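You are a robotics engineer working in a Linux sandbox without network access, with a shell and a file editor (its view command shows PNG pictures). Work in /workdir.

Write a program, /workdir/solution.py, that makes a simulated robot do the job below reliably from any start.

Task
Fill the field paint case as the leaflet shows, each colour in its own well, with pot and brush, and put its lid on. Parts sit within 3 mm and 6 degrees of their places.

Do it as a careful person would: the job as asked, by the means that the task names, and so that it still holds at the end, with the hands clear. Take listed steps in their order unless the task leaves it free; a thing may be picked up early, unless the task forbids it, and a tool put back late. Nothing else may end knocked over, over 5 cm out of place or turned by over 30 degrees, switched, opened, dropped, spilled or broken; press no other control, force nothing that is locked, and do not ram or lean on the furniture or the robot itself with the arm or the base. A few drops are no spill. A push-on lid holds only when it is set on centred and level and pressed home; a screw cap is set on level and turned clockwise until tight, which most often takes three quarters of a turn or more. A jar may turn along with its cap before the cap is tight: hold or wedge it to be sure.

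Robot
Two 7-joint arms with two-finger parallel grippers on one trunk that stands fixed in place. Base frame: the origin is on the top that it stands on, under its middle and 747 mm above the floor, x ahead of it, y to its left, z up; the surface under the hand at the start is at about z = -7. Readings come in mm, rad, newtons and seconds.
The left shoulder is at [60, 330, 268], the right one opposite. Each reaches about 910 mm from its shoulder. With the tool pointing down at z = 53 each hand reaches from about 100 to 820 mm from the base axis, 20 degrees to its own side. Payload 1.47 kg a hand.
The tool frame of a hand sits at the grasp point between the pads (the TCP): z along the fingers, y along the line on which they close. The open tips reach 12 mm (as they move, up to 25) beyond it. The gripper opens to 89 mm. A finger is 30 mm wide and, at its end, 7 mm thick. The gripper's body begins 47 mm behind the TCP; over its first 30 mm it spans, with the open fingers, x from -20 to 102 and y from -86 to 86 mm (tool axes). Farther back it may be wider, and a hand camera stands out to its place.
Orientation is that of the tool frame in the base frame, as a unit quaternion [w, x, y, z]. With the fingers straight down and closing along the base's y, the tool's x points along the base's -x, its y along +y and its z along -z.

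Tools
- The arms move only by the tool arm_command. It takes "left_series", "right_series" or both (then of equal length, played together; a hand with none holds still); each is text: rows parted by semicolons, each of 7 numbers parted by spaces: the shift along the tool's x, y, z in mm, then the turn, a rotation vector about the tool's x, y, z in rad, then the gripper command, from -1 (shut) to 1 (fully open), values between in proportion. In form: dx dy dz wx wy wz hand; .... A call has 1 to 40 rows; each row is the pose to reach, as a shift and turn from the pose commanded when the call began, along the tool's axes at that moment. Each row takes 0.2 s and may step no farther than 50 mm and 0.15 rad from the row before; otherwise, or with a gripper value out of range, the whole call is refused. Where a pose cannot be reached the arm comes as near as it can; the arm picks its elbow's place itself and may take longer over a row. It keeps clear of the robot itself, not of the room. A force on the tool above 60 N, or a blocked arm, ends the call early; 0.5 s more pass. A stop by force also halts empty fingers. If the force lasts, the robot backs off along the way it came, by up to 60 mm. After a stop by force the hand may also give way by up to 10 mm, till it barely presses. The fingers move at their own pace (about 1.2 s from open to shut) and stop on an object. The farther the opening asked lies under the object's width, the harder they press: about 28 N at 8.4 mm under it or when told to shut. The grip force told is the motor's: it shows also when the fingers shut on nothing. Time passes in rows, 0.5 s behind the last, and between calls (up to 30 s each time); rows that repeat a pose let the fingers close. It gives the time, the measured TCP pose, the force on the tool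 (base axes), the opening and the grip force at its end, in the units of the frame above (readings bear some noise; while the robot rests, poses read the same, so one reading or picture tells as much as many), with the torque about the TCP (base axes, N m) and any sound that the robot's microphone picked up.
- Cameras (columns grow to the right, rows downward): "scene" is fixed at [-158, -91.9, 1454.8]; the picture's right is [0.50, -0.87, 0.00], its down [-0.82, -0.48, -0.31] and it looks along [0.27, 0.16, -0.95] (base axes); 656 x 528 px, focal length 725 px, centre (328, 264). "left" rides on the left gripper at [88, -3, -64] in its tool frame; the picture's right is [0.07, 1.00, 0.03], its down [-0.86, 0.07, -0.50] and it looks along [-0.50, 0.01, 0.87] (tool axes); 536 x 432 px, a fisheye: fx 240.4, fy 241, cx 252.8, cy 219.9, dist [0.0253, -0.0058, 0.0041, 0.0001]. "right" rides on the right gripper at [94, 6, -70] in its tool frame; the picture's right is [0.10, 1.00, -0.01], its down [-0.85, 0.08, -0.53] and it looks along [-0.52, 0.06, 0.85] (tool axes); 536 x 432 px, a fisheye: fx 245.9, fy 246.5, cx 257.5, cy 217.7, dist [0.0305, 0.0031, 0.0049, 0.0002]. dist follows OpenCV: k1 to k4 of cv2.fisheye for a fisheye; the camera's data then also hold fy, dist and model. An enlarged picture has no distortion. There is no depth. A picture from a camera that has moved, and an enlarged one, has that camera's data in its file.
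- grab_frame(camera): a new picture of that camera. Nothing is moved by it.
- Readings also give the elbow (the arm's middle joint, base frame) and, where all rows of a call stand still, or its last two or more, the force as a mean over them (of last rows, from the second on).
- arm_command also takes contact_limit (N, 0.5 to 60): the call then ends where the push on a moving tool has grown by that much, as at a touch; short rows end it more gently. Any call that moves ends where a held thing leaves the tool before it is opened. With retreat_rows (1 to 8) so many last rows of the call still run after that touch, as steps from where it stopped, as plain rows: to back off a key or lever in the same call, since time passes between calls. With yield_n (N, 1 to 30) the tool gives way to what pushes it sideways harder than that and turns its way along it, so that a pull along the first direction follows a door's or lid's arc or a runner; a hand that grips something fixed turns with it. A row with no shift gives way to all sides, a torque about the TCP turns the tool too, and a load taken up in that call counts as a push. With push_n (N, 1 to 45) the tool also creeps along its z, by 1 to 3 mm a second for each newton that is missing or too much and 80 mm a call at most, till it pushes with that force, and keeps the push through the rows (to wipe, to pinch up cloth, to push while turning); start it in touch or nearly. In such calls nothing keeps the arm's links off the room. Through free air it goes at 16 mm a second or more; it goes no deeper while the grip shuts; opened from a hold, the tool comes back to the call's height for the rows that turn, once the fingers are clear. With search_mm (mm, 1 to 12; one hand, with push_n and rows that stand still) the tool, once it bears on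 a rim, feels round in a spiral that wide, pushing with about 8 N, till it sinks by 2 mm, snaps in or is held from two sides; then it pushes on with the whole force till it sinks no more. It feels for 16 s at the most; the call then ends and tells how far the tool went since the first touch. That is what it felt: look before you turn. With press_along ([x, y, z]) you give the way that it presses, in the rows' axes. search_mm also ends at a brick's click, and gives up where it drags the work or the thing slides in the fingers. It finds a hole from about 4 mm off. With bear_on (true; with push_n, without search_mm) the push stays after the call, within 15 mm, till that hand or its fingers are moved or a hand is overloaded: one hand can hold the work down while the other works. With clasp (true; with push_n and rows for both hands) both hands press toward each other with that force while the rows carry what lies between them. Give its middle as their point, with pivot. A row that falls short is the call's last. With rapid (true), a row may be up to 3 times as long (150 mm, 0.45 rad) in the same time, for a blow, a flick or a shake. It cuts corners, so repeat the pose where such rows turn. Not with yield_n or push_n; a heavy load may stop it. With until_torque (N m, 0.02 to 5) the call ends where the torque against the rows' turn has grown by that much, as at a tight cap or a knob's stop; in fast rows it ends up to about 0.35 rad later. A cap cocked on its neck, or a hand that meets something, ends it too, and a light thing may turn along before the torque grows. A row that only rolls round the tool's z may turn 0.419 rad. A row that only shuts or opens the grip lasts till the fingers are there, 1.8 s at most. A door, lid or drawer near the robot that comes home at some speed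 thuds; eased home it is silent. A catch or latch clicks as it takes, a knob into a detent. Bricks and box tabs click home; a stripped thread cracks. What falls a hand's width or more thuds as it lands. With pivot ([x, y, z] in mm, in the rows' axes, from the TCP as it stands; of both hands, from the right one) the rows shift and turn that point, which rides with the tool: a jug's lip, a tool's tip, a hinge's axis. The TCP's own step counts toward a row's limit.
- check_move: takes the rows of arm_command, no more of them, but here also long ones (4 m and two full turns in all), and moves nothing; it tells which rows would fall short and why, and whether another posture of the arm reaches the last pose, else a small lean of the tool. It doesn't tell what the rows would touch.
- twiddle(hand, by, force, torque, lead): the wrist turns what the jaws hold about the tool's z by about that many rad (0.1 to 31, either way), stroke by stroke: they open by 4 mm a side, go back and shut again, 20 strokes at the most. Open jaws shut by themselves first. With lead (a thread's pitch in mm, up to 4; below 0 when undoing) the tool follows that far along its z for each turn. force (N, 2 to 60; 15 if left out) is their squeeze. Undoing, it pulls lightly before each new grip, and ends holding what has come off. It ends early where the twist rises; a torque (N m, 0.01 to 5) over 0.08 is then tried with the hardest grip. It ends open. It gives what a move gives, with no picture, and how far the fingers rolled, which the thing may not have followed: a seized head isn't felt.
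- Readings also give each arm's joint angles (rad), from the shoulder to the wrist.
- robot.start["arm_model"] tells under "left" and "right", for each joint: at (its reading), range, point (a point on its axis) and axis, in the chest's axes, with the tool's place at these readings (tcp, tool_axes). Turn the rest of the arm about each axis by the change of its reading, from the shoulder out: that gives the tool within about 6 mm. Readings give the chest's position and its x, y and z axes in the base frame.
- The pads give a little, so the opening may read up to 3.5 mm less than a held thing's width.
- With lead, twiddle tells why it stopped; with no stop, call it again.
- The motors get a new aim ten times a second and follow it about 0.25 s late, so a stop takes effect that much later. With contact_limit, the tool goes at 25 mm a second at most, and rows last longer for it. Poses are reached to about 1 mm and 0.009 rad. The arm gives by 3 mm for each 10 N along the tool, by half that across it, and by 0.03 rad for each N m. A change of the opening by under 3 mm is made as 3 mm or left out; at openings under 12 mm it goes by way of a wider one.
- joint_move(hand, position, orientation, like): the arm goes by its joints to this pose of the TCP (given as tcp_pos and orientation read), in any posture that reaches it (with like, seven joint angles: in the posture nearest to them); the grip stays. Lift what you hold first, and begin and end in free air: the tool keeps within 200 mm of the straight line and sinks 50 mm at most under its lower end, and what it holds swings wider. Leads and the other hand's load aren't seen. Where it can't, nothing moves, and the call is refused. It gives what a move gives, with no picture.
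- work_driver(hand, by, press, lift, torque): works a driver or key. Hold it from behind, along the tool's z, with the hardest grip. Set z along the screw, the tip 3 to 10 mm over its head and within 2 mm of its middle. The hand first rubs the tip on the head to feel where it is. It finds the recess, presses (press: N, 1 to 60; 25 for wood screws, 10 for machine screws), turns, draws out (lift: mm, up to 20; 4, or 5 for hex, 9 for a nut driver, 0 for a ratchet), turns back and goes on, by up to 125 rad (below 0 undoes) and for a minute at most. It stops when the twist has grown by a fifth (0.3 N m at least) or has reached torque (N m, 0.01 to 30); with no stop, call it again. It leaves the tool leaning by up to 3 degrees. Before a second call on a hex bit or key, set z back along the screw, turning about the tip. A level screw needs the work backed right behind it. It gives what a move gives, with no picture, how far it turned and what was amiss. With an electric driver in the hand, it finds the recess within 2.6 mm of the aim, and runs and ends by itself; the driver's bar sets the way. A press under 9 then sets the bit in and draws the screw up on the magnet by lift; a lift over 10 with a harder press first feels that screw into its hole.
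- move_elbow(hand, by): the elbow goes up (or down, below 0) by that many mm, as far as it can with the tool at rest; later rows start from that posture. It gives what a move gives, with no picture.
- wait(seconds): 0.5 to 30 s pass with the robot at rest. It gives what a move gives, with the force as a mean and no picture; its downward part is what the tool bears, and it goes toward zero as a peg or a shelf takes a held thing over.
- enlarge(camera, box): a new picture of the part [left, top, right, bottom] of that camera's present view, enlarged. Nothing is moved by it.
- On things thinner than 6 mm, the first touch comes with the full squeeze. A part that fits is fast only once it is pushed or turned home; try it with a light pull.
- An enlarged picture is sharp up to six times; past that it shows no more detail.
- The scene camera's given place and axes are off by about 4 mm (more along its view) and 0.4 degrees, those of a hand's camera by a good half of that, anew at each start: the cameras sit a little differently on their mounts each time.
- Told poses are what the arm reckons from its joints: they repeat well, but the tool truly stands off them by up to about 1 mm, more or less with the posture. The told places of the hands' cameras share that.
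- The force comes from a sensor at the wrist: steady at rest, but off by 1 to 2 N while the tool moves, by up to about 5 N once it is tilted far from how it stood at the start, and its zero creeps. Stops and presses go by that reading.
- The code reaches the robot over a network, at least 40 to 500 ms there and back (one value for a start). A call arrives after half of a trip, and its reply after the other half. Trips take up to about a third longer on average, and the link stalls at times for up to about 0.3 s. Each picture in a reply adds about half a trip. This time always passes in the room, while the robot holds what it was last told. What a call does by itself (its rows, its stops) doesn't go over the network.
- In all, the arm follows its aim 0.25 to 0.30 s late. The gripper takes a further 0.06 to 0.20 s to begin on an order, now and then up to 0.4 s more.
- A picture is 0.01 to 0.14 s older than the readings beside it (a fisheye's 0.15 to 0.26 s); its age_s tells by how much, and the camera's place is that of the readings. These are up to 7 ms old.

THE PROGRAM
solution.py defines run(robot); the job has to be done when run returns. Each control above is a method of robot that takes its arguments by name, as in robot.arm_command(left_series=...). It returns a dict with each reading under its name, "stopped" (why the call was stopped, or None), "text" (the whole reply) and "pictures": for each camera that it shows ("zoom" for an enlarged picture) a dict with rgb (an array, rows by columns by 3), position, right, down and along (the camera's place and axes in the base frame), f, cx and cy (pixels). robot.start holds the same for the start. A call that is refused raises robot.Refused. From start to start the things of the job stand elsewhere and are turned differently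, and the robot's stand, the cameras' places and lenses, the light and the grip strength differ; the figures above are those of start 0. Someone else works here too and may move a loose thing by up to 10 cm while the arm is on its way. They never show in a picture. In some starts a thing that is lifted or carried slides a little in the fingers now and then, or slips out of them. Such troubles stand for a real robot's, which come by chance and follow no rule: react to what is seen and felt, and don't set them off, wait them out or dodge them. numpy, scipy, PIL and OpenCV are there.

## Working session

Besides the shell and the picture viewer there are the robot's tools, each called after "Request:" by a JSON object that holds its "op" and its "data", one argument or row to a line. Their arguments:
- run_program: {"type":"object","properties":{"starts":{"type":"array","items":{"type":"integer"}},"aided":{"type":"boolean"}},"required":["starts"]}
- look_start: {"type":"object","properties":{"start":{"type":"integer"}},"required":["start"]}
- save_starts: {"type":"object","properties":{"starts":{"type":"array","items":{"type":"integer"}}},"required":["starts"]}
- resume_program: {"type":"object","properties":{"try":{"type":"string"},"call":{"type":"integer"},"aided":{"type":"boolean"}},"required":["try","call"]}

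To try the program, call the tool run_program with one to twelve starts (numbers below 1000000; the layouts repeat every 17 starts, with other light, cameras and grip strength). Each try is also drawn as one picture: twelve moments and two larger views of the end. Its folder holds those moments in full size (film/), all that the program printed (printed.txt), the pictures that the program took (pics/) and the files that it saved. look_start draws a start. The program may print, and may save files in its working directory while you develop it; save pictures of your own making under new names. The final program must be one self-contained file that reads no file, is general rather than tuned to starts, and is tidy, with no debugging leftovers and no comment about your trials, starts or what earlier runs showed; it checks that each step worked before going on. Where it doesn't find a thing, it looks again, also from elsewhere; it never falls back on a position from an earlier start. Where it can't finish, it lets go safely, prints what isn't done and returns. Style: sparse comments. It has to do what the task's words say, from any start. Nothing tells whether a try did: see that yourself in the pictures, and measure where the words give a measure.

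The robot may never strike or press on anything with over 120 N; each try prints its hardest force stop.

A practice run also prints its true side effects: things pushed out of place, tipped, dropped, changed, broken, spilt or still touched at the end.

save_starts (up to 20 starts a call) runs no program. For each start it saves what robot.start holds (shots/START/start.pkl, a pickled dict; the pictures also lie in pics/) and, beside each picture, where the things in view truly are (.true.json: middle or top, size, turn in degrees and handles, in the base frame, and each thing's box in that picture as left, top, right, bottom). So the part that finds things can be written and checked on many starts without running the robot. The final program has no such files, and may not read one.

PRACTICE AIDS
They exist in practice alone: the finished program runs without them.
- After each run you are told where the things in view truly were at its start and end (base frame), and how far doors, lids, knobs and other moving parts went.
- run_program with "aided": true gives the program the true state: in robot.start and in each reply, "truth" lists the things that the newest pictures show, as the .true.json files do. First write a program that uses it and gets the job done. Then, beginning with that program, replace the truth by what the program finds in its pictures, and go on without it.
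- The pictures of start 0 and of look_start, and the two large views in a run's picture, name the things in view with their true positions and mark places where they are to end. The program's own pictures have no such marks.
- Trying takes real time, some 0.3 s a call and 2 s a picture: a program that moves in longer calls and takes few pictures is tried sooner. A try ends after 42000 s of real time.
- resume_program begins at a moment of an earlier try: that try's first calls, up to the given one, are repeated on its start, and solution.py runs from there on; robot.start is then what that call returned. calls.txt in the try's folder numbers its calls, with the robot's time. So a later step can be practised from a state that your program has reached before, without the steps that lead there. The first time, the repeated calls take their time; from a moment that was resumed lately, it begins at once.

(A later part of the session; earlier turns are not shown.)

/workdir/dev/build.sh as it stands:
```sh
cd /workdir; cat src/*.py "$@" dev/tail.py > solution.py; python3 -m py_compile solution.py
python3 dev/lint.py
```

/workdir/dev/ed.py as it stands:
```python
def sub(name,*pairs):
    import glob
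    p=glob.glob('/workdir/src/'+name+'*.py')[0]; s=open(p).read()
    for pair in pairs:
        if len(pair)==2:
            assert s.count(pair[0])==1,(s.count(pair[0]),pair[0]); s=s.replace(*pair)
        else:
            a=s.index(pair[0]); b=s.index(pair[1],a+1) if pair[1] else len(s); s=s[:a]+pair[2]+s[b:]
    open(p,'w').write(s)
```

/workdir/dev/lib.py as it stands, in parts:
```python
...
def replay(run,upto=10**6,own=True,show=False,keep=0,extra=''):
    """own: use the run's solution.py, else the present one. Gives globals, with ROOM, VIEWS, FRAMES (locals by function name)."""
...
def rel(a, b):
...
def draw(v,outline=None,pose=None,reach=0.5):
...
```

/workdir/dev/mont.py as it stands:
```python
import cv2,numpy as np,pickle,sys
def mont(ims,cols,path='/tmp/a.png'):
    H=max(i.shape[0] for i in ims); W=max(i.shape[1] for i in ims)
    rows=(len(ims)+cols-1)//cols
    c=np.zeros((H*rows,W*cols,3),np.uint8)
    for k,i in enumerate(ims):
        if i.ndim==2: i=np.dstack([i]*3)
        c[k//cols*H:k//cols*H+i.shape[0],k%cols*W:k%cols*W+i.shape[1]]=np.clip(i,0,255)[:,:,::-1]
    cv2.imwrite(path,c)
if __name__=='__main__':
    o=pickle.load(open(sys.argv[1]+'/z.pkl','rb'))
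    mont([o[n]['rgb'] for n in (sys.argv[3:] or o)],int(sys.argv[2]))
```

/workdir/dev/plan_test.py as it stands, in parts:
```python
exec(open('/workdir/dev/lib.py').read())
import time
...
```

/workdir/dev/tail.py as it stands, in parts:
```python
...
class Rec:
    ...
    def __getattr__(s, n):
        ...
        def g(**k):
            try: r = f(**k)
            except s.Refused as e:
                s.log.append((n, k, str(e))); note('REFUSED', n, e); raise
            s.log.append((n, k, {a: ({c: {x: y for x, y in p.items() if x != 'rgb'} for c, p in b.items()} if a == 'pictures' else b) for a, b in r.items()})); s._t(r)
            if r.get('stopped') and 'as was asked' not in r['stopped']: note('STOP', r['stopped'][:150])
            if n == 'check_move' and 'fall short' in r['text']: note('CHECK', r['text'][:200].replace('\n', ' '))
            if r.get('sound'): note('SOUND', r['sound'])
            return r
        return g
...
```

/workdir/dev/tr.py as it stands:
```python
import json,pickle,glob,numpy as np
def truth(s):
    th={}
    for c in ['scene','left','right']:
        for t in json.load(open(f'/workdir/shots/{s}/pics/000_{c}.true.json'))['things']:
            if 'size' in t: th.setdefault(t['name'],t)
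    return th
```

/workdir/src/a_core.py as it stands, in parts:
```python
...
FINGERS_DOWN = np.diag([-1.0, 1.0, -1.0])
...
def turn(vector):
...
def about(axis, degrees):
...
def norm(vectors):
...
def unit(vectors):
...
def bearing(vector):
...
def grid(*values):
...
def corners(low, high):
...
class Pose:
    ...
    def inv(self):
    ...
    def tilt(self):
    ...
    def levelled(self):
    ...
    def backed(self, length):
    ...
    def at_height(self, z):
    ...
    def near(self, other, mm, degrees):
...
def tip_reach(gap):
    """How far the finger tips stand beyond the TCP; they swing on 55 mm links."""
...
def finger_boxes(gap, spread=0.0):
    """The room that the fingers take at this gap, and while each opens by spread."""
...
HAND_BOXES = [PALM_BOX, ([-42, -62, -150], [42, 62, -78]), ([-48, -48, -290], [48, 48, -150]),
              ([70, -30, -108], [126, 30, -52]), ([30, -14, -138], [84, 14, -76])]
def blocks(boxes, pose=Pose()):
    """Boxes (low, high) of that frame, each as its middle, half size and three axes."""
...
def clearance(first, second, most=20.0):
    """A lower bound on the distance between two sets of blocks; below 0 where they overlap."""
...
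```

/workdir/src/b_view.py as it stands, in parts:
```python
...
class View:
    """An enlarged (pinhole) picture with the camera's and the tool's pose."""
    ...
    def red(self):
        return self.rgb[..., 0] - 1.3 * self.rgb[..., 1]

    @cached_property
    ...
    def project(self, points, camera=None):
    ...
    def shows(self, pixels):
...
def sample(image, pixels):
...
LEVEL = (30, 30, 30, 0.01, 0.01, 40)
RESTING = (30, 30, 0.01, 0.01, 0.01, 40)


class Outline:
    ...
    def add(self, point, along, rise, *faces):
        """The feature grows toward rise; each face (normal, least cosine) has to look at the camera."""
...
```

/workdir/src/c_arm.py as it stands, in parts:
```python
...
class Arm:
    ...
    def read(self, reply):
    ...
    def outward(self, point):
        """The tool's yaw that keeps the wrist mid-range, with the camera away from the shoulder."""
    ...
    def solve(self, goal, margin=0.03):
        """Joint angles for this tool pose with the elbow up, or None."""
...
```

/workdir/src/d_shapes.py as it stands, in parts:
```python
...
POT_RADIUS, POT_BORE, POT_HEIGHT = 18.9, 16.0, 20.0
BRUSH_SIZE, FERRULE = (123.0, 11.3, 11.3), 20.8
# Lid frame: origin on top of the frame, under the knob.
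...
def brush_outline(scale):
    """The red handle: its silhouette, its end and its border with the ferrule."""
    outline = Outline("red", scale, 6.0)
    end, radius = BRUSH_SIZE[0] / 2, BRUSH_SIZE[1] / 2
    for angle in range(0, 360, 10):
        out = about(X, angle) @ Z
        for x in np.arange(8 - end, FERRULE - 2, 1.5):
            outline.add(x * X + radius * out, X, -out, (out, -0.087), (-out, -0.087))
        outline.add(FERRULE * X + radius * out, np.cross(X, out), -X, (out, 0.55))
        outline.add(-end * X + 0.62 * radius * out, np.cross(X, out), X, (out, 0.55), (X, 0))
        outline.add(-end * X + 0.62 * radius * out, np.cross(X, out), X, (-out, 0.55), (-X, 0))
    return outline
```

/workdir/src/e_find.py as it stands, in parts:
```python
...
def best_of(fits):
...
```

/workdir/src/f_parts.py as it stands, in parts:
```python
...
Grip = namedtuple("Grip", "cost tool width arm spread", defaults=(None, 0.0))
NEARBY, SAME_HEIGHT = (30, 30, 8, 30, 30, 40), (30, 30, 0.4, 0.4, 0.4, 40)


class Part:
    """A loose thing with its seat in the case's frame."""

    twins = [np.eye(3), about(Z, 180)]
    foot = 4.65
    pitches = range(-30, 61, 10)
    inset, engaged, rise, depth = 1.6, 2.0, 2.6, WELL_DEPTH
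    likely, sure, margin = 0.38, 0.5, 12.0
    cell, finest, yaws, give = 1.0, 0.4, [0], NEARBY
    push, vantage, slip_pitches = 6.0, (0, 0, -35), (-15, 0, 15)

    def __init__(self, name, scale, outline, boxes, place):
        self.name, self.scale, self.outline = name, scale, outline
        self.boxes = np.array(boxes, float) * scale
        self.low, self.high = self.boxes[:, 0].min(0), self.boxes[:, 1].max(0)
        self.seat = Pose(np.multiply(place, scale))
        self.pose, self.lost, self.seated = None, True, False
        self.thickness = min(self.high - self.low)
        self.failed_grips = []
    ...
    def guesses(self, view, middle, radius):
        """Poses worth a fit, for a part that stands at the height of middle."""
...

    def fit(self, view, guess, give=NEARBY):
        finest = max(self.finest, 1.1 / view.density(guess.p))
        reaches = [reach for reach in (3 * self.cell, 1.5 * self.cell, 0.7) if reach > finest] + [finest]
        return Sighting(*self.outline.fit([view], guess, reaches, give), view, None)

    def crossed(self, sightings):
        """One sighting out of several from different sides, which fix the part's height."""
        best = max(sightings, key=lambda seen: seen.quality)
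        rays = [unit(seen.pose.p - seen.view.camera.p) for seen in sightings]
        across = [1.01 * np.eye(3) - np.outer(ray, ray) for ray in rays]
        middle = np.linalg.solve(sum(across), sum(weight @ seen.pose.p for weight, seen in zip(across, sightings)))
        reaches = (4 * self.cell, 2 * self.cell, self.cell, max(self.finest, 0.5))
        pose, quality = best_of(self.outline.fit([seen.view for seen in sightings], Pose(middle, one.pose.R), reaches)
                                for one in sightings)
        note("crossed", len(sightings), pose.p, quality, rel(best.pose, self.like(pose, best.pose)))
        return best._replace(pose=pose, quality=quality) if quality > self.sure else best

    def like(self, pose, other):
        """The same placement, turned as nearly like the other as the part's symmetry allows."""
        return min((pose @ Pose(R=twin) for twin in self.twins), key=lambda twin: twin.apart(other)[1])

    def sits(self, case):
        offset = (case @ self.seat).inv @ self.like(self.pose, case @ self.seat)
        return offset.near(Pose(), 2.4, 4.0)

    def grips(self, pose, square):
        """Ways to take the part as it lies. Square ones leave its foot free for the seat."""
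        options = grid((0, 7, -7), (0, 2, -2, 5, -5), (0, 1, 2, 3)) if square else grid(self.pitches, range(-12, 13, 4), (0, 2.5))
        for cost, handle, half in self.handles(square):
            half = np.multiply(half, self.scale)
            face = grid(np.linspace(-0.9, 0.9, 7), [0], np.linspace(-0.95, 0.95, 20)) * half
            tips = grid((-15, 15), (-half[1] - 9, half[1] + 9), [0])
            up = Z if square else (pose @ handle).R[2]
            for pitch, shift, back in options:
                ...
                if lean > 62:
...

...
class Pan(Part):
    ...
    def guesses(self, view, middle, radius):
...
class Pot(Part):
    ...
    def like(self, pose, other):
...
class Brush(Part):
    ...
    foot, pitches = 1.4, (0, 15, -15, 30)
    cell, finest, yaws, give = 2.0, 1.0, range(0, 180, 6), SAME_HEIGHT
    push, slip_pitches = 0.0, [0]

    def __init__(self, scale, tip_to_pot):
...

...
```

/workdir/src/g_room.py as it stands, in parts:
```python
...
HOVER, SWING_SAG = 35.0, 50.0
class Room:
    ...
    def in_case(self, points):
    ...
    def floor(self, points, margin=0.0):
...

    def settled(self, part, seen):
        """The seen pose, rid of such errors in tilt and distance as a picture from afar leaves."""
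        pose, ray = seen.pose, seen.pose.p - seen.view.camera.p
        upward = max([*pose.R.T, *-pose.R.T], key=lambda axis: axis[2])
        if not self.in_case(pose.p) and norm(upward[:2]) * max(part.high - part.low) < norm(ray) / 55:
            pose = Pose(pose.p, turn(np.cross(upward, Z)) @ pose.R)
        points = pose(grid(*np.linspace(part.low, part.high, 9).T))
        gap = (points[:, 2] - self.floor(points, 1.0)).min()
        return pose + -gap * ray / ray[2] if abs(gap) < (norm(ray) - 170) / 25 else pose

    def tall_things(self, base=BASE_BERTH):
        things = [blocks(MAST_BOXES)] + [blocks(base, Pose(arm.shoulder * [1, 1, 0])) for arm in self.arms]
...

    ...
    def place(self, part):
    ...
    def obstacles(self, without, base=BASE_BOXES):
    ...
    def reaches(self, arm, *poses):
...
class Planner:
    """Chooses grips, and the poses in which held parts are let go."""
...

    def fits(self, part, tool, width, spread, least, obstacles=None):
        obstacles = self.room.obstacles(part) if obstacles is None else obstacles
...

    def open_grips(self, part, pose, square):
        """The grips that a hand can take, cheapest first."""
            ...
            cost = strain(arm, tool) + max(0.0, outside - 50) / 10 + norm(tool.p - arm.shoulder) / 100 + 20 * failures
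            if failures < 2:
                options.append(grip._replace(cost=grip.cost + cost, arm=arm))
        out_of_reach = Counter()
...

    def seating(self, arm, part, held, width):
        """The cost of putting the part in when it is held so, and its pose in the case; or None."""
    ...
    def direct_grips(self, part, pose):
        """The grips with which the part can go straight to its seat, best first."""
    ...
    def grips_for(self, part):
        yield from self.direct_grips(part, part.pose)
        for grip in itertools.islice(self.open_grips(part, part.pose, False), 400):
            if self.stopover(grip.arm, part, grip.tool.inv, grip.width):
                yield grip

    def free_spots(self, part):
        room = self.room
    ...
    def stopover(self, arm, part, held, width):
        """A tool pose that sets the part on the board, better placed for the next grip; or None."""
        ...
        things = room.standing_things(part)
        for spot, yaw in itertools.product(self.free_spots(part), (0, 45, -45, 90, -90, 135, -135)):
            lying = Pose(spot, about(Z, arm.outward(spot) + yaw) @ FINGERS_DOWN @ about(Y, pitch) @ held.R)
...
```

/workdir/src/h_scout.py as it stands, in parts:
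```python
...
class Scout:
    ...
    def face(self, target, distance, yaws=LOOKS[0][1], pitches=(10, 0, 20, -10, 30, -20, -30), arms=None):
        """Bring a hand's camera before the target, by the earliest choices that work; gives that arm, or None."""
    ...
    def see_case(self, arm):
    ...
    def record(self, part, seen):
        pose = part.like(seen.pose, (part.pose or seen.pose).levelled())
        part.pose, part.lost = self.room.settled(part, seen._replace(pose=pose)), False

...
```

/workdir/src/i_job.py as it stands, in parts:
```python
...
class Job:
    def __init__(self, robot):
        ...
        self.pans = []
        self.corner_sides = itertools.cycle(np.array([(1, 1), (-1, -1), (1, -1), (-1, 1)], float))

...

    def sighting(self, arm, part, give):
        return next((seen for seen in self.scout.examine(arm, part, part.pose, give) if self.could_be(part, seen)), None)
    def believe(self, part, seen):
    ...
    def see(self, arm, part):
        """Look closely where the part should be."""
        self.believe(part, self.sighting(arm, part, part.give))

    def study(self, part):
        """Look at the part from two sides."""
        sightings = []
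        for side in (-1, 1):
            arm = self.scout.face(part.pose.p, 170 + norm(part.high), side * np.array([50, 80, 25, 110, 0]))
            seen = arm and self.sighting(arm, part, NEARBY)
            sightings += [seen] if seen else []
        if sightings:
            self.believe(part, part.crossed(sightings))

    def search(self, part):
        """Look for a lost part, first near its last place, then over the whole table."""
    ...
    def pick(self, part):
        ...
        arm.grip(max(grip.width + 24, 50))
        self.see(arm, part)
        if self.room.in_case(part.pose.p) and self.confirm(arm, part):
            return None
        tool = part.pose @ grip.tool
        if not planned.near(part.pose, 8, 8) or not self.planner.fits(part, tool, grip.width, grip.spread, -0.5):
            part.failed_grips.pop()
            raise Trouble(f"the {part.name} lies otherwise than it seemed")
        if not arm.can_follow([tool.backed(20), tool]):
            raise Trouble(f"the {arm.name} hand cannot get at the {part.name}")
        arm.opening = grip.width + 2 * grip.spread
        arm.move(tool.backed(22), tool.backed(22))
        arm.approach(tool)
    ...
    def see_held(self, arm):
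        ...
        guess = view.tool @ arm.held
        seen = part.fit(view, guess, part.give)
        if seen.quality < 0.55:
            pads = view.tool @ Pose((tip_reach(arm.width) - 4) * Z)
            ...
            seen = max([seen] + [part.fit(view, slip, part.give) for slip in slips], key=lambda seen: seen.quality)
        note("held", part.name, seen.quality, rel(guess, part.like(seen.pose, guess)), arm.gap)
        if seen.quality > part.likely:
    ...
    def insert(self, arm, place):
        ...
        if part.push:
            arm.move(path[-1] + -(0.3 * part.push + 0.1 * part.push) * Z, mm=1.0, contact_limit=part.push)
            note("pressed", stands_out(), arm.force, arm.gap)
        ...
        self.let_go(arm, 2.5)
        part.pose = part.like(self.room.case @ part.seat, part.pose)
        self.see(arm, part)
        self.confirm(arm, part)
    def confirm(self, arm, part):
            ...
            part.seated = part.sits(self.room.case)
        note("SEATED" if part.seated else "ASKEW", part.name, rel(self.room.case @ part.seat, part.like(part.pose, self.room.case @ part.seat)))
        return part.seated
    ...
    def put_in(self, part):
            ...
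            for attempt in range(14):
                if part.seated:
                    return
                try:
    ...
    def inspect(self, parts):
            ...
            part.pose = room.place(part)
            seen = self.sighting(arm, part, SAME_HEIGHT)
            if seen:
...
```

```bash
cd /workdir && cat > /tmp/e.py <<'EOF'
exec(open('/workdir/dev/ed.py').read())
s=open('dev/tail.py').read()
s=s.replace("            if r.get('sound'): note('SOUND', r['sound'])\n","            for key in r:\n                if 'leant' in key or 'sound' in key or 'heard' in key: note('SOUND', key, r[key])\n")
open('dev/tail.py','w').write(s)
sub('b',("        return self.rgb[..., 0] - 1.3 * self.rgb[..., 1]\n",
 "        return 200 * np.maximum(self.rgb[..., 0] - 1.3 * self.rgb[..., 1], 0) / (self.rgb[..., 0] + 60)\n"))
sub('f',
("NEARBY, SAME_HEIGHT = (30, 30, 8, 30, 30, 40), (30, 30, 0.4, 0.4, 0.4, 40)\n",
 "NEARBY = (30, 30, 8, 30, 30, 40)\n"),
("    push, vantage, slip_pitches = 6.0, (0, 0, -35), (-15, 0, 15)\n","    push, vantage, slip_pitches, looks = 6.0, (0, 0, -35), (-15, 0, 15), 1\n"),
("    def crossed(self, sightings):","    def like(",'''    def squared(self, seen):
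        """The sighting with the part lying flat on a face, if the picture allows that as well."""
        pose = seen.pose
        upward = max([*pose.R.T, *-pose.R.T], key=lambda axis: axis[2])
        R = turn(unit(np.cross(upward, Z)) * np.arccos(min(upward[2], 1.0)))
        top = pose.p + upward * (abs(upward @ pose.R) @ self.high)
        flat = self.fit(seen.view, Pose(top + R @ (pose.p - top), R @ pose.R), LEVEL)
        return flat if flat.quality > seen.quality - 0.04 else seen

    def crossed(self, sightings):
        return sightings[0]

'''),
("    cell, finest, yaws, give = 2.0, 1.0, range(0, 180, 6), SAME_HEIGHT\n    push, slip_pitches = 0.0, [0]\n",
 "    cell, finest, yaws, give = 2.0, 1.0, range(0, 180, 6), RESTING\n    push, slip_pitches, looks = 0.0, [0], 3\n"),
("    def fit(self, view, guess, give=NEARBY):\n        def golden","    def like(self, pose, other):\n        _, y, z",'''    def likeness(self, view, pose):
        """How well the colours along the axis agree: a red handle, gold before it and no red behind it."""
        xs = np.arange(-BRUSH_SIZE[0] / 2 - 11, FERRULE + 16, 2.0)
        pixels = view.project(pose(grid(xs, (-3, 0, 3), [0]) * self.scale)).reshape(-1, 3, 2)
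        _, green, blue = sample(view.rgb, pixels).mean(1).T
        red = sample(view.red, pixels).max(1) > 35
        agrees = np.where(xs > FERRULE, ~red & (green > 1.35 * blue), red == (xs > -BRUSH_SIZE[0] / 2))
        return np.where(view.shows(pixels[:, 1]), agrees, 0.6).mean()

    def fit(self, view, guess, give=NEARBY):
        """One picture tells neither the height nor the tilt of so thin a thing."""
        pose = super().fit(view, guess, RESTING).pose
        slid = [pose @ Pose(x * X, about(Z, spin)) for x in sorted(range(-60, 61, 4), key=abs) for spin in (0, 180)]
        seen = super().fit(view, max(slid, key=lambda pose: self.likeness(view, pose)), RESTING)
        return seen._replace(quality=seen.quality * min(1.0, self.likeness(view, seen.pose) / 0.8) ** 3)

    def squared(self, seen):
        return seen

    def crossed(self, sightings):
        """One sighting out of several from different sides, which fix height and tilt."""
        best = max(sightings, key=lambda seen: seen.quality)
        rays = [unit(seen.pose.p - seen.view.camera.p) for seen in sightings]
        if np.ptp([bearing((ray @ best.pose.R)[:0:-1] * -1) for ray in rays]) < 15:
            return best
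        across = [1.01 * np.eye(3) - np.outer(ray, ray) for ray in rays]
        middle = np.linalg.solve(sum(across), sum(weight @ seen.pose.p for weight, seen in zip(across, sightings)))
        pose, quality = self.outline.fit([seen.view for seen in sightings], Pose(middle, best.pose.R), (8, 4, 2, 1))
        note("crossed", len(sightings), pose.p, quality, rel(best.pose, self.like(pose, best.pose)), [round(bearing((ray @ best.pose.R)[:0:-1] * -1)) for ray in rays])
        return best._replace(pose=pose, quality=quality) if quality > self.sure else best

'''))
sub('g',
("    def settled(self, part, seen):","    def tall_things(",'''    def settled(self, part, seen):
        """The seen pose, rid of such an error in distance as a picture leaves."""
        pose, ray = seen.pose, seen.pose.p - seen.view.camera.p
        points = pose(grid(*np.linspace(part.low, part.high, 9).T))
        gap, doubt = (points[:, 2] - self.floor(points, 4.0)).min(), (norm(ray) - 170) / 25
        return pose + -gap * ray / ray[2] if -max(doubt, 0.0) < gap < max(doubt, 2.5) else pose

'''),
("    def fits(self, part, tool, width, spread, least, obstacles=None):","    def open_grips(",'''    def fits(self, obstacles, tool, grip, margin, least):
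        fingers = np.array(finger_boxes(grip.width, grip.spread)) + margin * np.array([-X - Y, X + Y])
        return clearance(blocks([*fingers, *HAND_BOXES], tool), obstacles, 2.0) >= least

'''),
("            if failures < 2:\n","    def seating(",'''            for spread, risk in ((8.0, 0), (5.0, 3), (3.0, 12)) if failures < 2 else ():
                options.append(grip._replace(cost=grip.cost + cost + risk, arm=arm, spread=spread))
        out_of_reach, given = Counter(), set()
        for grip in sorted(options, key=lambda grip: grip.cost):
            tool = pose @ grip.tool
            kind = grip.arm, tool.R.round(2).tobytes()
            if out_of_reach[kind] < 5 and (grip.arm, grip.tool) not in given \\
                    and self.fits(obstacles, tool, grip, 0.7 * (grip.spread - 3), 0.8):
                given.add((grip.arm, grip.tool))
                if room.reaches(grip.arm, tool, tool.backed(HOVER)):
                    yield grip
                else:
                    out_of_reach[kind] += 1

'''),
("        for grip in itertools.islice(self.open_grips(part, part.pose, False), 400):\n","    def free_spots(",'''        usable = {}
        for grip in self.open_grips(part, part.pose, False):
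            kind = grip.arm, grip.tool.R.round(2).tobytes()
            if kind not in usable:
                usable[kind] = self.stopover(grip.arm, part, grip.tool.inv, grip.width)
            if usable[kind]:
                yield grip

'''),
("        for spot, yaw in itertools.product(self.free_spots(part), (0, 45",None,'''        second_best = []
        for spot, yaw in itertools.product(self.free_spots(part), (0, 45, -45, 90, -90, 135, -135)):
            lying = Pose(spot, about(Z, arm.outward(spot) + yaw) @ FINGERS_DOWN @ about(Y, pitch) @ held.R)
            lying += (spot[2] - lying(corners(part.low, part.high))[:, 2].min()) * Z
            tool = lying @ held.inv
            if norm((spot - arm.shoulder)[:2]) > 250 and clearance(blocks(hand, tool), things) > 6 \\
                    and room.reaches(arm, tool, tool + 45 * Z, tool.backed(HOVER)):
                if not upright or any(self.direct_grips(part, lying.levelled().at_height(spot[2] - part.low[2]))):
                    return tool
                second_best.append(tool)
                if len(second_best) > 12:
                    break
        return second_best[-1] if second_best else None

'''))
sub('h',("        pose = part.like(seen.pose, (part.pose or seen.pose).levelled())\n",
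 "        seen = seen if self.room.in_case(seen.pose.p) else part.squared(seen)\n        pose = part.like(seen.pose, (part.pose or seen.pose).levelled())\n"))
sub('i',
("    def study(self, part):","    def search(",'''    def study(self, part):
        """Look at the part aslant, from as many sides as it takes."""
        sightings = []
        for side in itertools.islice(self.sides, 3):
            if len(sightings) < part.looks:
                yaws = side + np.array([0, 25, -25, 50, -50])
                arm = self.scout.face(part.pose.p, 170 + norm(part.high), yaws, (-15, -5, 5, 15, 30, -25))
                sightings += filter(None, [arm and self.sighting(arm, part, NEARBY)])
        self.believe(part, part.crossed(sightings) if sightings else None)

'''),
("        self.corner_sides =","        self.sides = itertools.cycle((0, 90, -90))\n        self.corner_sides ="),
("not self.planner.fits(part, tool, grip.width, grip.spread, -0.5)","not self.planner.fits(self.room.obstacles(part), tool, grip, 0.0, -0.5)"),
("-(0.3 * part.push + 0.1 * part.push) * Z","-0.5 * part.push * Z"),
("self.sighting(arm, part, SAME_HEIGHT)","self.sighting(arm, part, RESTING)"))
EOF
python3 /tmp/e.py; sh dev/build.sh; cat > /tmp/t3.py <<'EOF'
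exec(open('/workdir/dev/lib.py').read())
import time
def note(*a): print(*a)
for run,upto in (('runs/021_start1',198),('runs/021_start2',360),('runs/021_start13',271)):
    G=replay(run,upto,extra='''
print=lambda *a:0
_g=Planner.grips_for
Planner.grips_for=lambda s,p:[] if s.room.in_case(p.pose.p) and p.pose.tilt>5 else _g(s,p)
LOG=[]
_f=Brush.fit
def fit(s,view,guess,give=NEARBY):
    r=_f(s,view,guess,give)
    if not LOG or LOG[-1][0] is not view: LOG.append((view,guess,r))
    return r
Brush.fit=fit
''')
    b=Brush(G['ROOM'].scale,True); inv={id(v):k for k,v in G['VIEWS'].items()}
    for v,g,r in G['LOG']:
        w=View(dict(rgb=v.raw,f=v.f,cx=v.centre[0]+.5,cy=v.centre[1]+.5),Pose(v.camera.p,v.camera.R),None); w.hidden=v.hidden; g=Pose(g.p,g.R)
        t=time.time(); s=b.fit(w,g); t=time.time()-t
        o=[b.fit(w,q) for q in b.guesses(w,g.p+b.low[2]*Z,12)]
        print(inv[id(v)],g.p.round(),'old %.2f new %.2f like %.2f'%(r.quality,s.quality,b.likeness(w,s.pose)),rel(g,s.pose)[[0,1,5]],[(round(float(x.quality),2),int(norm(x.pose.p-s.pose.p))) for x in o],'%.2f'%t)
EOF
python3 /tmp/t3.py
```

```text
end
74 [266. 669.  13.] old 0.57 new 0.00 like 0.48 [ 60.   0. 180.] [(0.0, 60), (0.0, 67), (0.0, 56)] 0.01
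78 [282. 666.  14.] old 0.00 new 0.00 like 0.42 [ 60.   0. 180.] [(0.0, 126), (0.0, 29), (0.0, 117)] 0.01
81 [342. 661.  13.] old 0.43 new 0.00 like 0.34 [24. -0.  0.] [(0.0, 21), (0.0, 10), (0.0, 12)] 0.01
85 [343. 660.  12.] old 0.58 new 0.00 like 0.28 [ 60.   0. 180.] [(0.0, 24), (0.0, 62), (0.0, 52)] 0.01
89 [440. 396.  12.] old 0.86 new 0.00 like 0.64 [-4.  0.  0.] [(0.0, 6), (0.0, 6), (0.0, 3)] 0.01
94 [441. 395.  14.] old 0.86 new 0.85 like 1.00 [ 0.1 -0.2 -0.1] [(0.79, 0), (0.79, 0), (0.66, 40)] 0.02
95 [434. 436.  12.] old 0.39 new 0.80 like 0.86 [-42.   -0.3   1.8] [(0.81, 4), (0.81, 4), (0.81, 4)] 0.02
96 [375. 415.  16.] old 0.31 new 0.00 like 0.28 [-60.  -0.   0.] [(0.0, 79), (0.0, 84), (0.0, 75)] 0.01
165 [441. 395.  12.] old 0.86 new 0.86 like 0.98 [-0.3  0.2  0.1] [(0.86, 0), (0.86, 0), (0.86, 0)] 0.02
168 [441. 395.  12.] old 0.86 new 0.86 like 0.98 [-0.4  0.1  0.2] [(0.86, 0), (0.86, 0), (0.86, 0)] 0.02
174 [441. 395.  12.] old 0.88 new 0.88 like 0.95 [ 0.7  0.1 -0.1] [(0.88, 0), (0.88, 0), (0.76, 43)] 0.02
183 [244. 342.  57.] old 0.70 new 0.62 like 0.87 [-0.1 -0.5  0.2] [(0.76, 0), (0.76, 0), (0.02, 7)] 0.02
190 [239. 342.  18.] old 0.56 new 0.56 like 0.96 [ 1.4 -1.5 -1. ] [(0.51, 0), (0.51, 0), (0.0, 50)] 0.02
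195 [239. 347.  18.] old 0.24 new 0.16 like 0.98 [ -6.3   1.2 179.3] [(0.19, 0), (0.42, 0), (0.0, 57)] 0.02
198 [239. 347.  18.] old 0.70 new 0.45 like 0.98 [ -5.9   1.3 179.1] [(0.27, 0), (0.5, 0), (0.0, 74)] 0.02
end
77 [243. 257.  10.] old 0.00 new 0.00 like 0.63 [ 40.   0. 180.] [(0.0, 18), (0.0, 29), (0.0, 16)] 0.01
85 [346. 263.  10.] old 0.00 new 0.00 like 0.43 [-32.   0.   0.] [(0.0, 18), (0.0, 18), (0.0, 32)] 0.01
89 [504. 155.  10.] old 0.35 new 0.00 like 0.45 [-60.   0.   0.] [(0.0, 64), (0.0, 76), (0.0, 78)] 0.01
93 [412.  61.  10.] old 0.86 new 0.00 like 0.64 [-40.  -0. 180.] [(0.0, 7), (0.0, 5), (0.0, 43)] 0.01
99 [416.  18.  18.] old 0.86 new 0.86 like 0.98 [0.2 0.2 0. ] [(0.76, 0), (0.76, 0), (0.0, 75)] 0.02
100 [363.  16.  12.] old 0.35 new 0.00 like 0.24 [ 60.   0. 180.] [(0.0, 95), (0.0, 82), (0.0, 103)] 0.01
316 [417.  18.  18.] old 0.86 new 0.69 like 1.00 [-0.2 -0.2  0.3] [(0.69, 0), (0.69, 0), (0.0, 75)] 0.02
319 [417.  18.  18.] old 0.86 new 0.66 like 1.00 [-0.2  0.9  0.4] [(0.67, 0), (0.64, 0), (0.02, 5)] 0.01
325 [416.  19.  13.] old 0.73 new 0.64 like 0.98 [-2.2  0.3 -0.5] [(0.66, 0), (0.65, 0), (0.0, 74)] 0.02
334 [239. -66.  54.] old 0.56 new 0.11 like 0.49 [-0.4 -0.7  2.3] [(0.11, 0), (0.0, 69), (0.02, 1)] 0.02
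341 [238. -68.  15.] old 0.62 new 0.55 like 0.95 [ 3.7  0.9 -0.8] [(0.48, 1), (0.55, 0), (0.45, 0)] 0.02
349 [239. -71.  15.] old 0.85 new 0.64 like 1.00 [-1.1  0.4  0.9] [(0.64, 0), (0.64, 0), (0.12, 13)] 0.02
352 [239. -71.  15.] old 0.66 new 0.30 like 0.98 [-1.2  0.6  0.6] [(0.28, 0), (0.28, 0), (0.0, 8)] 0.02
358 [240. -70.  15.] old 0.80 new 0.56 like 0.95 [ 0.1 -1.1 -0.2] [(0.61, 0), (0.61, 0), (0.0, 76)] 0.02
end
74 [266. 257.  15.] old 0.32 new 0.00 like 0.66 [ 60.   -0.5 178.9] [(0.0, 2), (0.0, 10), (0.0, 22)] 0.01
81 [311. 263.  15.] old 0.39 new 0.00 like 0.41 [  0.   0. 180.] [(0.0, 8), (0.0, 6), (0.0, 12)] 0.01
88 [270. 256.  16.] old 0.21 new 0.00 like 0.41 [-60.  -0.   0.] [(0.0, 12), (0.0, 121), (0.0, 125)] 0.01
89 [416. 284.  15.] old 0.39 new 0.00 like 0.42 [-60.    0.6   0. ] [(0.0, 132), (0.0, 2), (0.0, 16)] 0.01
93 [428.  77.  15.] old 0.86 new 0.00 like 0.64 [-44.   0.   0.] [(0.0, 6), (0.0, 5), (0.0, 47)] 0.01
100 [437.  37.  20.] old 0.86 new 0.86 like 1.00 [0.1 0.2 0.1] [(0.86, 0), (0.86, 0), (0.0, 73)] 0.02
101 [443.   7.  13.] old 0.49 new 0.83 like 0.93 [-29.    1.2  -0.1] [(0.83, 5), (0.83, 5), (0.0, 42)] 0.02
244 [437.  37.  15.] old 0.86 new 0.78 like 0.96 [ 0.6 -0.2  0. ] [(0.77, 0), (0.78, 0), (0.0, 71)] 0.01
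247 [437.  37.  15.] old 0.86 new 0.79 like 0.96 [ 1.2 -1.3 -0. ] [(0.71, 2), (0.16, 1), (0.79, 0)] 0.01
253 [437.  37.  21.] old 0.74 new 0.75 like 0.95 [ 0.1  0.1 -0.6] [(0.74, 0), (0.75, 0), (0.0, 50)] 0.02
262 [271. -69.  59.] old 0.61 new 0.65 like 0.80 [-0.2 -0.4  0.7] [(0.66, 0), (0.66, 0), (0.0, 64)] 0.02
269 [271. -69.  21.] old 0.79 new 0.56 like 0.95 [ 1.5  0.2 -1. ] [(0.57, 0), (0.57, 0), (0.0, 52)] 0.02
```

```bash
cd /workdir && cat > /tmp/t3.py <<'EOF'
exec(open('/workdir/dev/lib.py').read())
out=[]
for run,upto in (('runs/021_start1',198),('runs/021_start2',360),('runs/021_start13',271)):
    G=replay(run,upto,extra='''
print=lambda *a:0
_g=Planner.grips_for
Planner.grips_for=lambda s,p:[] if s.room.in_case(p.pose.p) and p.pose.tilt>5 else _g(s,p)
LOG=[]
_f=Brush.fit
def fit(s,view,guess,give=NEARBY):
    r=_f(s,view,guess,give)
    if not LOG or LOG[-1][0] is not view: LOG.append((view,guess,r,view.hidden.copy()))
    return r
Brush.fit=fit
''')
    inv={id(v):k for k,v in G['VIEWS'].items()}
    for v,g,r,h in G['LOG']: out.append((inv[id(v)],G['ROOM'].scale,dict(rgb=v.raw,f=v.f,cx=v.centre[0]+.5,cy=v.centre[1]+.5),(v.camera.p,v.camera.R),h,(g.p,g.R),r.quality))
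pickle.dump(out,open('/tmp/brush.pkl','wb'))
EOF
python3 /tmp/t3.py; cat > /tmp/t5.py <<'EOF'
exec(open('/workdir/dev/lib.py').read())
def note(*a): print(*a)
ims=[]
for k,scale,pic,cam,h,g,q in pickle.load(open('/tmp/brush.pkl','rb')):
    b=Brush(scale,True); w=View(pic,Pose(*cam),None); w.hidden=h; g=Pose(*g); w.raw=pic['rgb']
    s=b.fit(w,g); o=[b.fit(w,q) for q in b.guesses(w,g.p+b.low[2]*Z,12)]
    if len(sys.argv)>1: print(k,g.p.round(),'old %.2f new %.2f like %.2f'%(q,s.quality,b.likeness(w,s.pose)),rel(g,s.pose)[[0,1,5]],[(round(float(x.quality),2),int(norm(x.pose.p-s.pose.p))) for x in o if x.quality>0.3 and norm(x.pose.p-s.pose.p)>1])
    if k in (334,262,352): ims+=[draw(w,b.outline,s.pose,1.0),np.dstack([np.clip(w.red*2.5,0,255).astype(np.uint8)]*3)]
mont(ims[::2]+ims[1::2],3)
EOF
python3 /tmp/t5.py
```

```text
end
end
end
```

View /tmp/a.png

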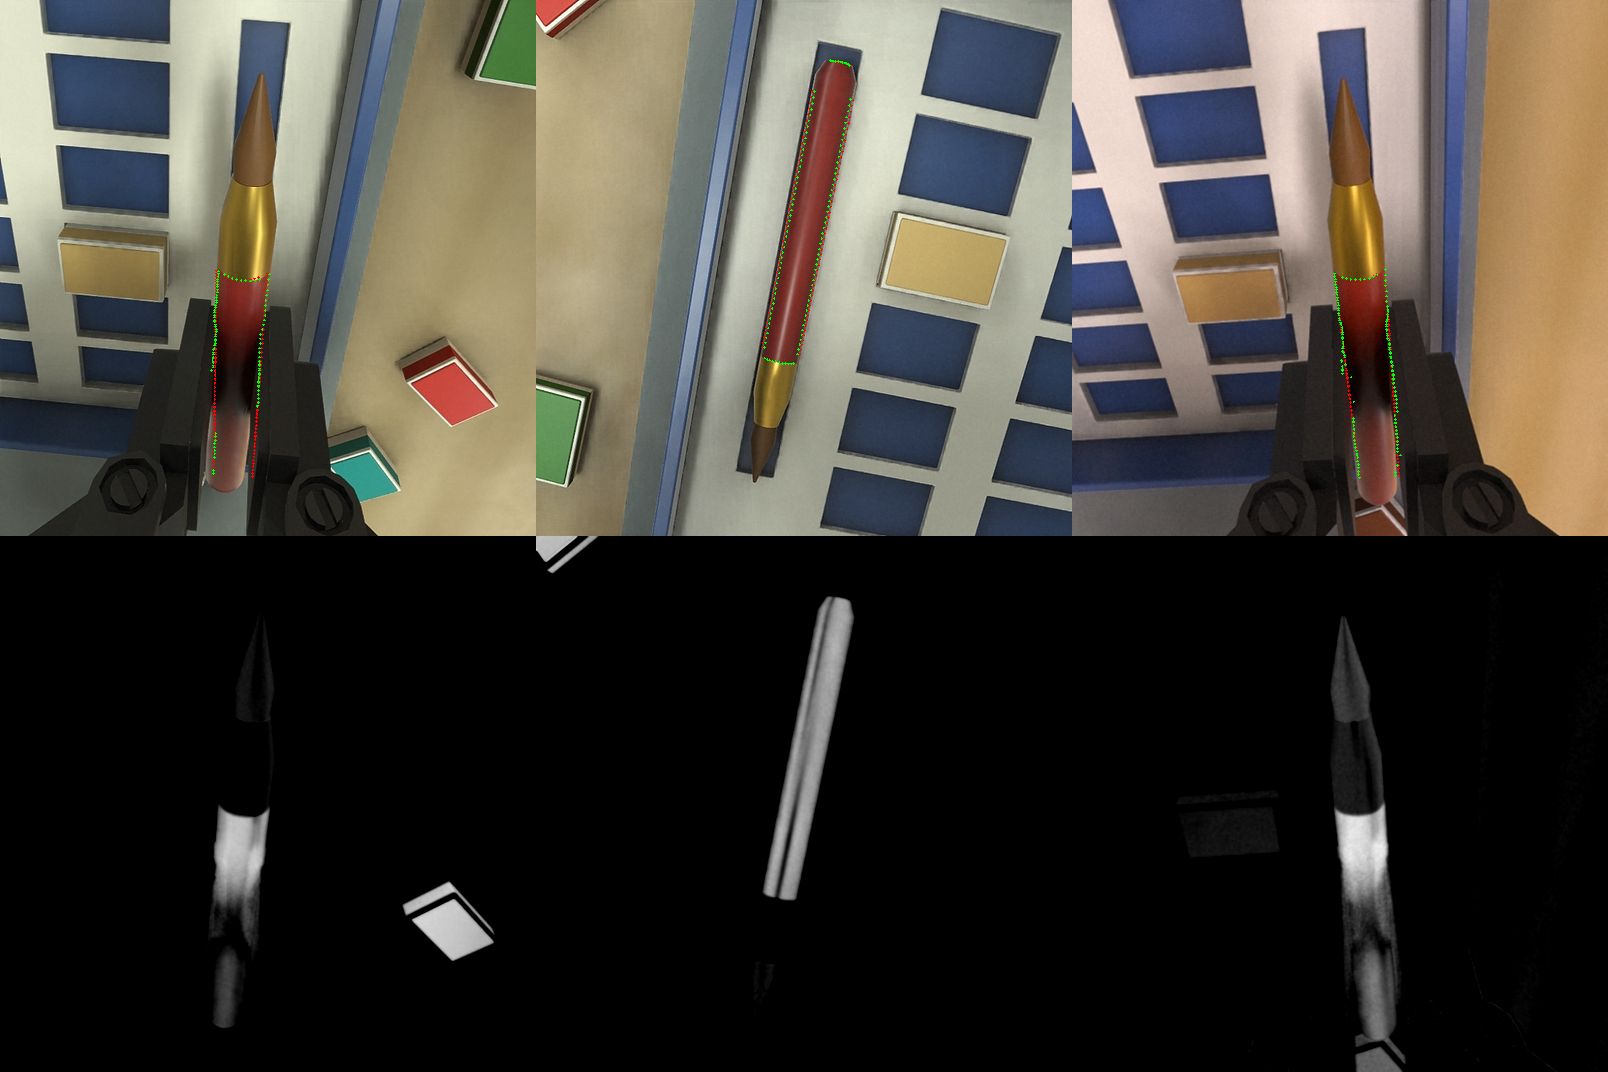

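```bash
cd /workdir && cat > /tmp/t6.py <<'EOF'
exec(open('/workdir/dev/lib.py').read())
def note(*a): print(*a)
ims=[]
for k,scale,pic,cam,h,g,q in pickle.load(open('/tmp/brush.pkl','rb')):
    z={165:13.0,168:13.0,316:15.3,319:15.3,244:20.8,247:20.8}.get(k)
    if z is None: continue
    b=Brush(scale,True); w=View(pic,Pose(*cam),None); g=Pose(*g).at_height(z)
    s=b.fit(w,g); p=s.pose; print(k,scale,p.inv(w.camera.p).round())
    xs=np.arange(-70,70,0.1); ys=np.arange(-9,9,0.1)
    px=w.project(p(grid(xs,ys,[0])*scale)).reshape(len(xs),len(ys),2)
    im=sample(np.float32(pic['rgb']),px).transpose(1,0,2); r=sample(w.red,px)
    print([ (x,round(np.ptp(ys[r[int((x+70)*10)]>30]),1)) if (r[int((x+70)*10)]>30).any() else x for x in (-61,-60,-58,-56,-54,-50,-40,-30,-20,-10,0,10,18)].__repr__().replace('np.float64',''), xs[(r[:,80:100].max(1)>45)][[0,-1]])
    im=np.ascontiguousarray(im).astype(np.uint8)
    for x in (-61.5,20.8,61.5): cv2.line(im,(int((x+70)*10),0),(int((x+70)*10),25),(0,255,0))
    ims.append(im)
cv2.imwrite('/tmp/a.png',np.vstack(ims[::2])[:,:,::-1])
EOF
python3 /tmp/t6.py
```

```text
165 1.0202108051264511 [-25. -20. 230.]
[(-61, (7.4)), (-60, (8.4)), (-58, (10.3)), (-56, (10.4)), (-54, (10.5)), (-50, (10.5)), (-40, (10.5)), (-30, (10.6)), (-20, (10.8)), (-10, (10.7)), (0, (10.8)), (10, (10.7)), (18, (10.7))] [-62.   21.8]
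168 1.0202108051264511 [ 24. -22. 230.]
[(-61, (7.1)), (-60, (8.3)), (-58, (10.0)), (-56, (10.2)), (-54, (10.2)), (-50, (10.2)), (-40, (10.4)), (-30, (10.5)), (-20, (10.8)), (-10, (10.8)), (0, (10.7)), (10, (10.8)), (18, (10.8))] [-62.4  20.4]
316 1.0175241286638386 [ 32.  -3. 233.]
[(-61, (7.4)), (-60, (8.4)), (-58, (10.0)), (-56, (10.1)), (-54, (10.1)), (-50, (10.4)), (-40, (10.3)), (-30, (10.4)), (-20, (10.3)), (-10, (10.5)), (0, (10.5)), (10, (10.5)), (18, (10.5))] [-62.7  20.2]
319 1.0175241286638386 [ -2.  32. 233.]
[(-61, (7.0)), (-60, (8.0)), (-58, (10.2)), (-56, (10.3)), (-54, (10.3)), (-50, (10.6)), (-40, (10.4)), (-30, (10.4)), (-20, (10.5)), (-10, (10.5)), (0, (10.5)), (10, (10.6)), (18, (10.5))] [-61.8  20.9]
244 1.001751878986802 [ 31.  -4. 224.]
[(-61, (7.9)), (-60, (8.9)), (-58, (10.5)), (-56, (10.6)), (-54, (10.6)), (-50, (11.3)), (-40, (10.8)), (-30, (10.8)), (-20, (10.8)), (-10, (10.8)), (0, (10.9)), (10, (11.0)), (18, (10.9))] [-63.   20.6]
247 1.001751878986802 [ -1.  33. 223.]
[(-61, (7.6)), (-60, (8.8)), (-58, (10.6)), (-56, (10.8)), (-54, (10.8)), (-50, (11.5)), (-40, (10.9)), (-30, (11.0)), (-20, (10.9)), (-10, (11.1)), (0, (11.0)), (10, (11.0)), (18, (11.1))] [-62.3  21.3]
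```

View /tmp/a.png

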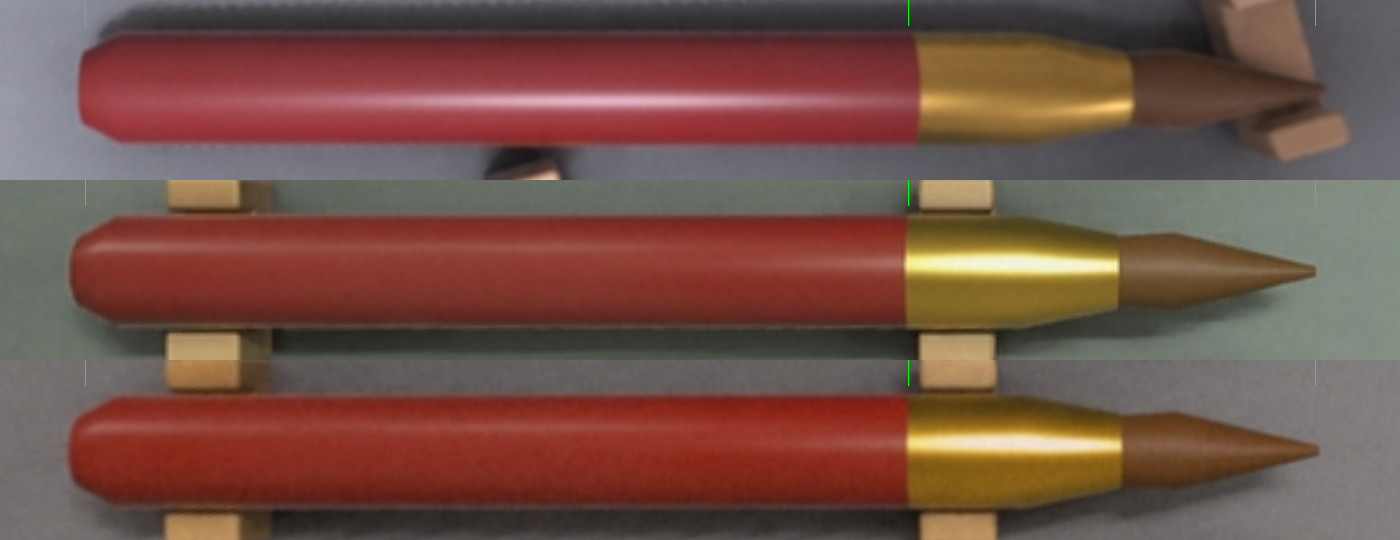

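```bash
cd /workdir && cat > /tmp/e.py <<'EOF'
exec(open('/workdir/dev/ed.py').read())
sub('d',("BRUSH_SIZE, FERRULE = (123.0, 11.3, 11.3), 20.8","BRUSH_SIZE, HANDLE_RADIUS, FERRULE = (124.2, 11.3, 11.3), 5.25, 21.2"),
("end, radius = BRUSH_SIZE[0] / 2, BRUSH_SIZE[1] / 2","end, radius = BRUSH_SIZE[0] / 2, HANDLE_RADIUS"))
sub('f',
("    push, vantage, slip_pitches, looks = 6.0, (0, 0, -35), (-15, 0, 15), 1\n","    push, vantage, looks = 6.0, (0, 0, -35), 1\n"),
("    def squared(self, seen):\n        \"\"\"The",'''    def fit_held(self, view, guess, pads):
        seen = self.fit(view, guess)
        if seen.quality > 0.55:
            return seen
        slips = [pads @ Pose([x, 0, z], about(Y, pitch)) @ pads.inv for x, z, pitch in grid((-5, 0, 5), (0, 4), (-15, 0, 15))]
        return best_of(self.fit(view, slip @ guess) for slip in slips)

    def squared(self, seen):
        """The'''),
("    def sits(self, case):\n        offset","    def grips(",'''    def near_seat(self, case, mm, degrees):
        return self.like(self.pose, case @ self.seat).near(case @ self.seat, mm, degrees)

    def sits(self, case):
        return self.near_seat(case, 2.3, 4.0)

'''),
("    cell, finest, yaws, give = 1.0, 0.4, [0], NEARBY\n","    cell, finest, yaws = 1.0, 0.4, [0]\n"),
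("    cell, finest, yaws, give = 2.0, 1.0, range(0, 180, 6), RESTING\n    push, slip_pitches, looks = 0.0, [0], 3\n",
 "    cell, finest, yaws = 2.0, 2.2, range(0, 180, 6)\n    push, looks = 0.0, 3\n"),
("    def squared(self, seen):\n        return seen\n",'''    def fit_held(self, view, guess, pads):
        """The jaws keep the brush straight, but it may slide along itself."""
        slid = [Part.fit(self, view, guess @ Pose(x * X), SLIDING) for x in (0, 8, -8, 16, -16)]
        return max(slid, key=lambda seen: seen.quality - 0.002 * norm(seen.pose.p - guess.p))

    def squared(self, seen):
        return seen
'''),
("(8, 4, 2, 1))","(8, 4, self.finest))"))
sub('b',("RESTING = (30, 30, 0.01, 0.01, 0.01, 40)\n","RESTING = (30, 30, 0.01, 0.01, 0.01, 40)\nSLIDING = (30, 30, 0.01, 0.01, 0.01, 0.01)\n"))
sub('h',("            if part.seated:\n                view.hide_boxes","            if not part.lost and part is not arm.part:\n                view.hide_boxes"))
sub('i',
("    def sighting(self, arm, part, give):","    def sighting(self, arm, part, give=NEARBY):"),
("self.sighting(arm, part, part.give)","self.sighting(arm, part)"),("self.sighting(arm, part, NEARBY)","self.sighting(arm, part)"),
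("""        self.see(arm, part)
        if self.room.in_case(part.pose.p) and self.confirm(arm, part):
            return None
""","""        if not part.near_seat(self.room.case, 6, 8):
            self.see(arm, part)
        elif self.confirm(arm, part):
            return None
"""),
("        seen = part.fit(view, guess, part.give)\n",'        note("held"',"        seen = part.fit_held(view, guess, view.tool @ Pose((tip_reach(arm.width) - 4) * Z))\n"),
("        part.pose = part.like(self.room.case @ part.seat, part.pose)\n",'        note("SEATED"','''        self.confirm(arm, part)

    def confirm(self, arm, part):
        """Look whether the part sits in its place."""
        if not isinstance(part, Lid):
            self.scout.see_case(arm)
        part.pose = part.like(self.room.case @ part.seat, part.pose)
        self.see(arm, part)
        part.seated = part.sits(self.room.case)
'''))
EOF
python3 /tmp/e.py; sh dev/build.sh; python3 /tmp/t5.py 1 | grep -v "new 0.00"
```

```text
89 [440. 396.  12.] old 0.86 new 0.86 like 0.98 [-0.5 -0.8 -0.1] []
94 [441. 395.  14.] old 0.86 new 0.86 like 0.98 [ 0.2 -0.3 -0. ] []
95 [434. 436.  12.] old 0.39 new 0.81 like 0.86 [-42.4  -0.4   1.8] [(0.81, 4), (0.81, 4), (0.81, 4)]
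165 [441. 395.  12.] old 0.86 new 0.86 like 1.00 [-0.   0.2  0.2] []
168 [441. 395.  12.] old 0.86 new 0.86 like 0.98 [-0.6  0.1  0.2] []
174 [441. 395.  12.] old 0.88 new 0.87 like 0.96 [1.2 0.2 0.1] []
183 [244. 342.  57.] old 0.70 new 0.87 like 0.88 [ 0.5 -0.2  0.2] []
190 [239. 342.  18.] old 0.56 new 0.81 like 0.98 [ 1.9 -0.9 -0.4] []
195 [239. 347.  18.] old 0.24 new 0.80 like 1.00 [ -6.    1.1 179.3] []
198 [239. 347.  18.] old 0.70 new 0.85 like 1.00 [ -6.3   1.1 179.3] []
93 [412.  61.  10.] old 0.86 new 0.86 like 1.00 [-42.5   0.4 178.3] []
99 [416.  18.  18.] old 0.86 new 0.86 like 0.98 [ 0.1  0.2 -0. ] []
316 [417.  18.  18.] old 0.86 new 0.78 like 0.98 [-0.6 -0.2  0. ] []
319 [417.  18.  18.] old 0.86 new 0.78 like 1.00 [-0.6  0.9 -0. ] []
325 [416.  19.  13.] old 0.73 new 0.84 like 0.96 [-2.8  0.1 -0. ] []
334 [239. -66.  54.] old 0.56 new 0.13 like 0.50 [-1.2 -0.5  2.3] []
341 [238. -68.  15.] old 0.62 new 0.71 like 0.95 [ 3.1  0.4 -0.9] []
349 [239. -71.  15.] old 0.85 new 0.86 like 1.00 [-1.   0.5  0.9] []
352 [239. -71.  15.] old 0.66 new 0.86 like 1.00 [-0.9  0.6  0.8] []
358 [240. -70.  15.] old 0.80 new 0.87 like 0.95 [ 0.3 -0.5 -0.1] []
93 [428.  77.  15.] old 0.86 new 0.86 like 0.98 [-40.7   0.  178.9] []
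100 [437.  37.  20.] old 0.86 new 0.86 like 1.00 [0.1 0.2 0.1] []
101 [443.   7.  13.] old 0.49 new 0.83 like 0.90 [-27.1   5.2  -0.2] [(0.83, 4), (0.83, 4)]
244 [437.  37.  15.] old 0.86 new 0.81 like 0.98 [-0.2 -0.2  0. ] []
247 [437.  37.  15.] old 0.86 new 0.86 like 0.98 [ 0.3 -1.3  0. ] []
253 [437.  37.  21.] old 0.74 new 0.86 like 0.93 [-0.4  0.1 -0.1] []
262 [271. -69.  59.] old 0.61 new 0.55 like 0.73 [-1.  -0.2  0.3] []
269 [271. -69.  21.] old 0.79 new 0.83 like 0.95 [ 0.9 -0.2 -0.8] []
```

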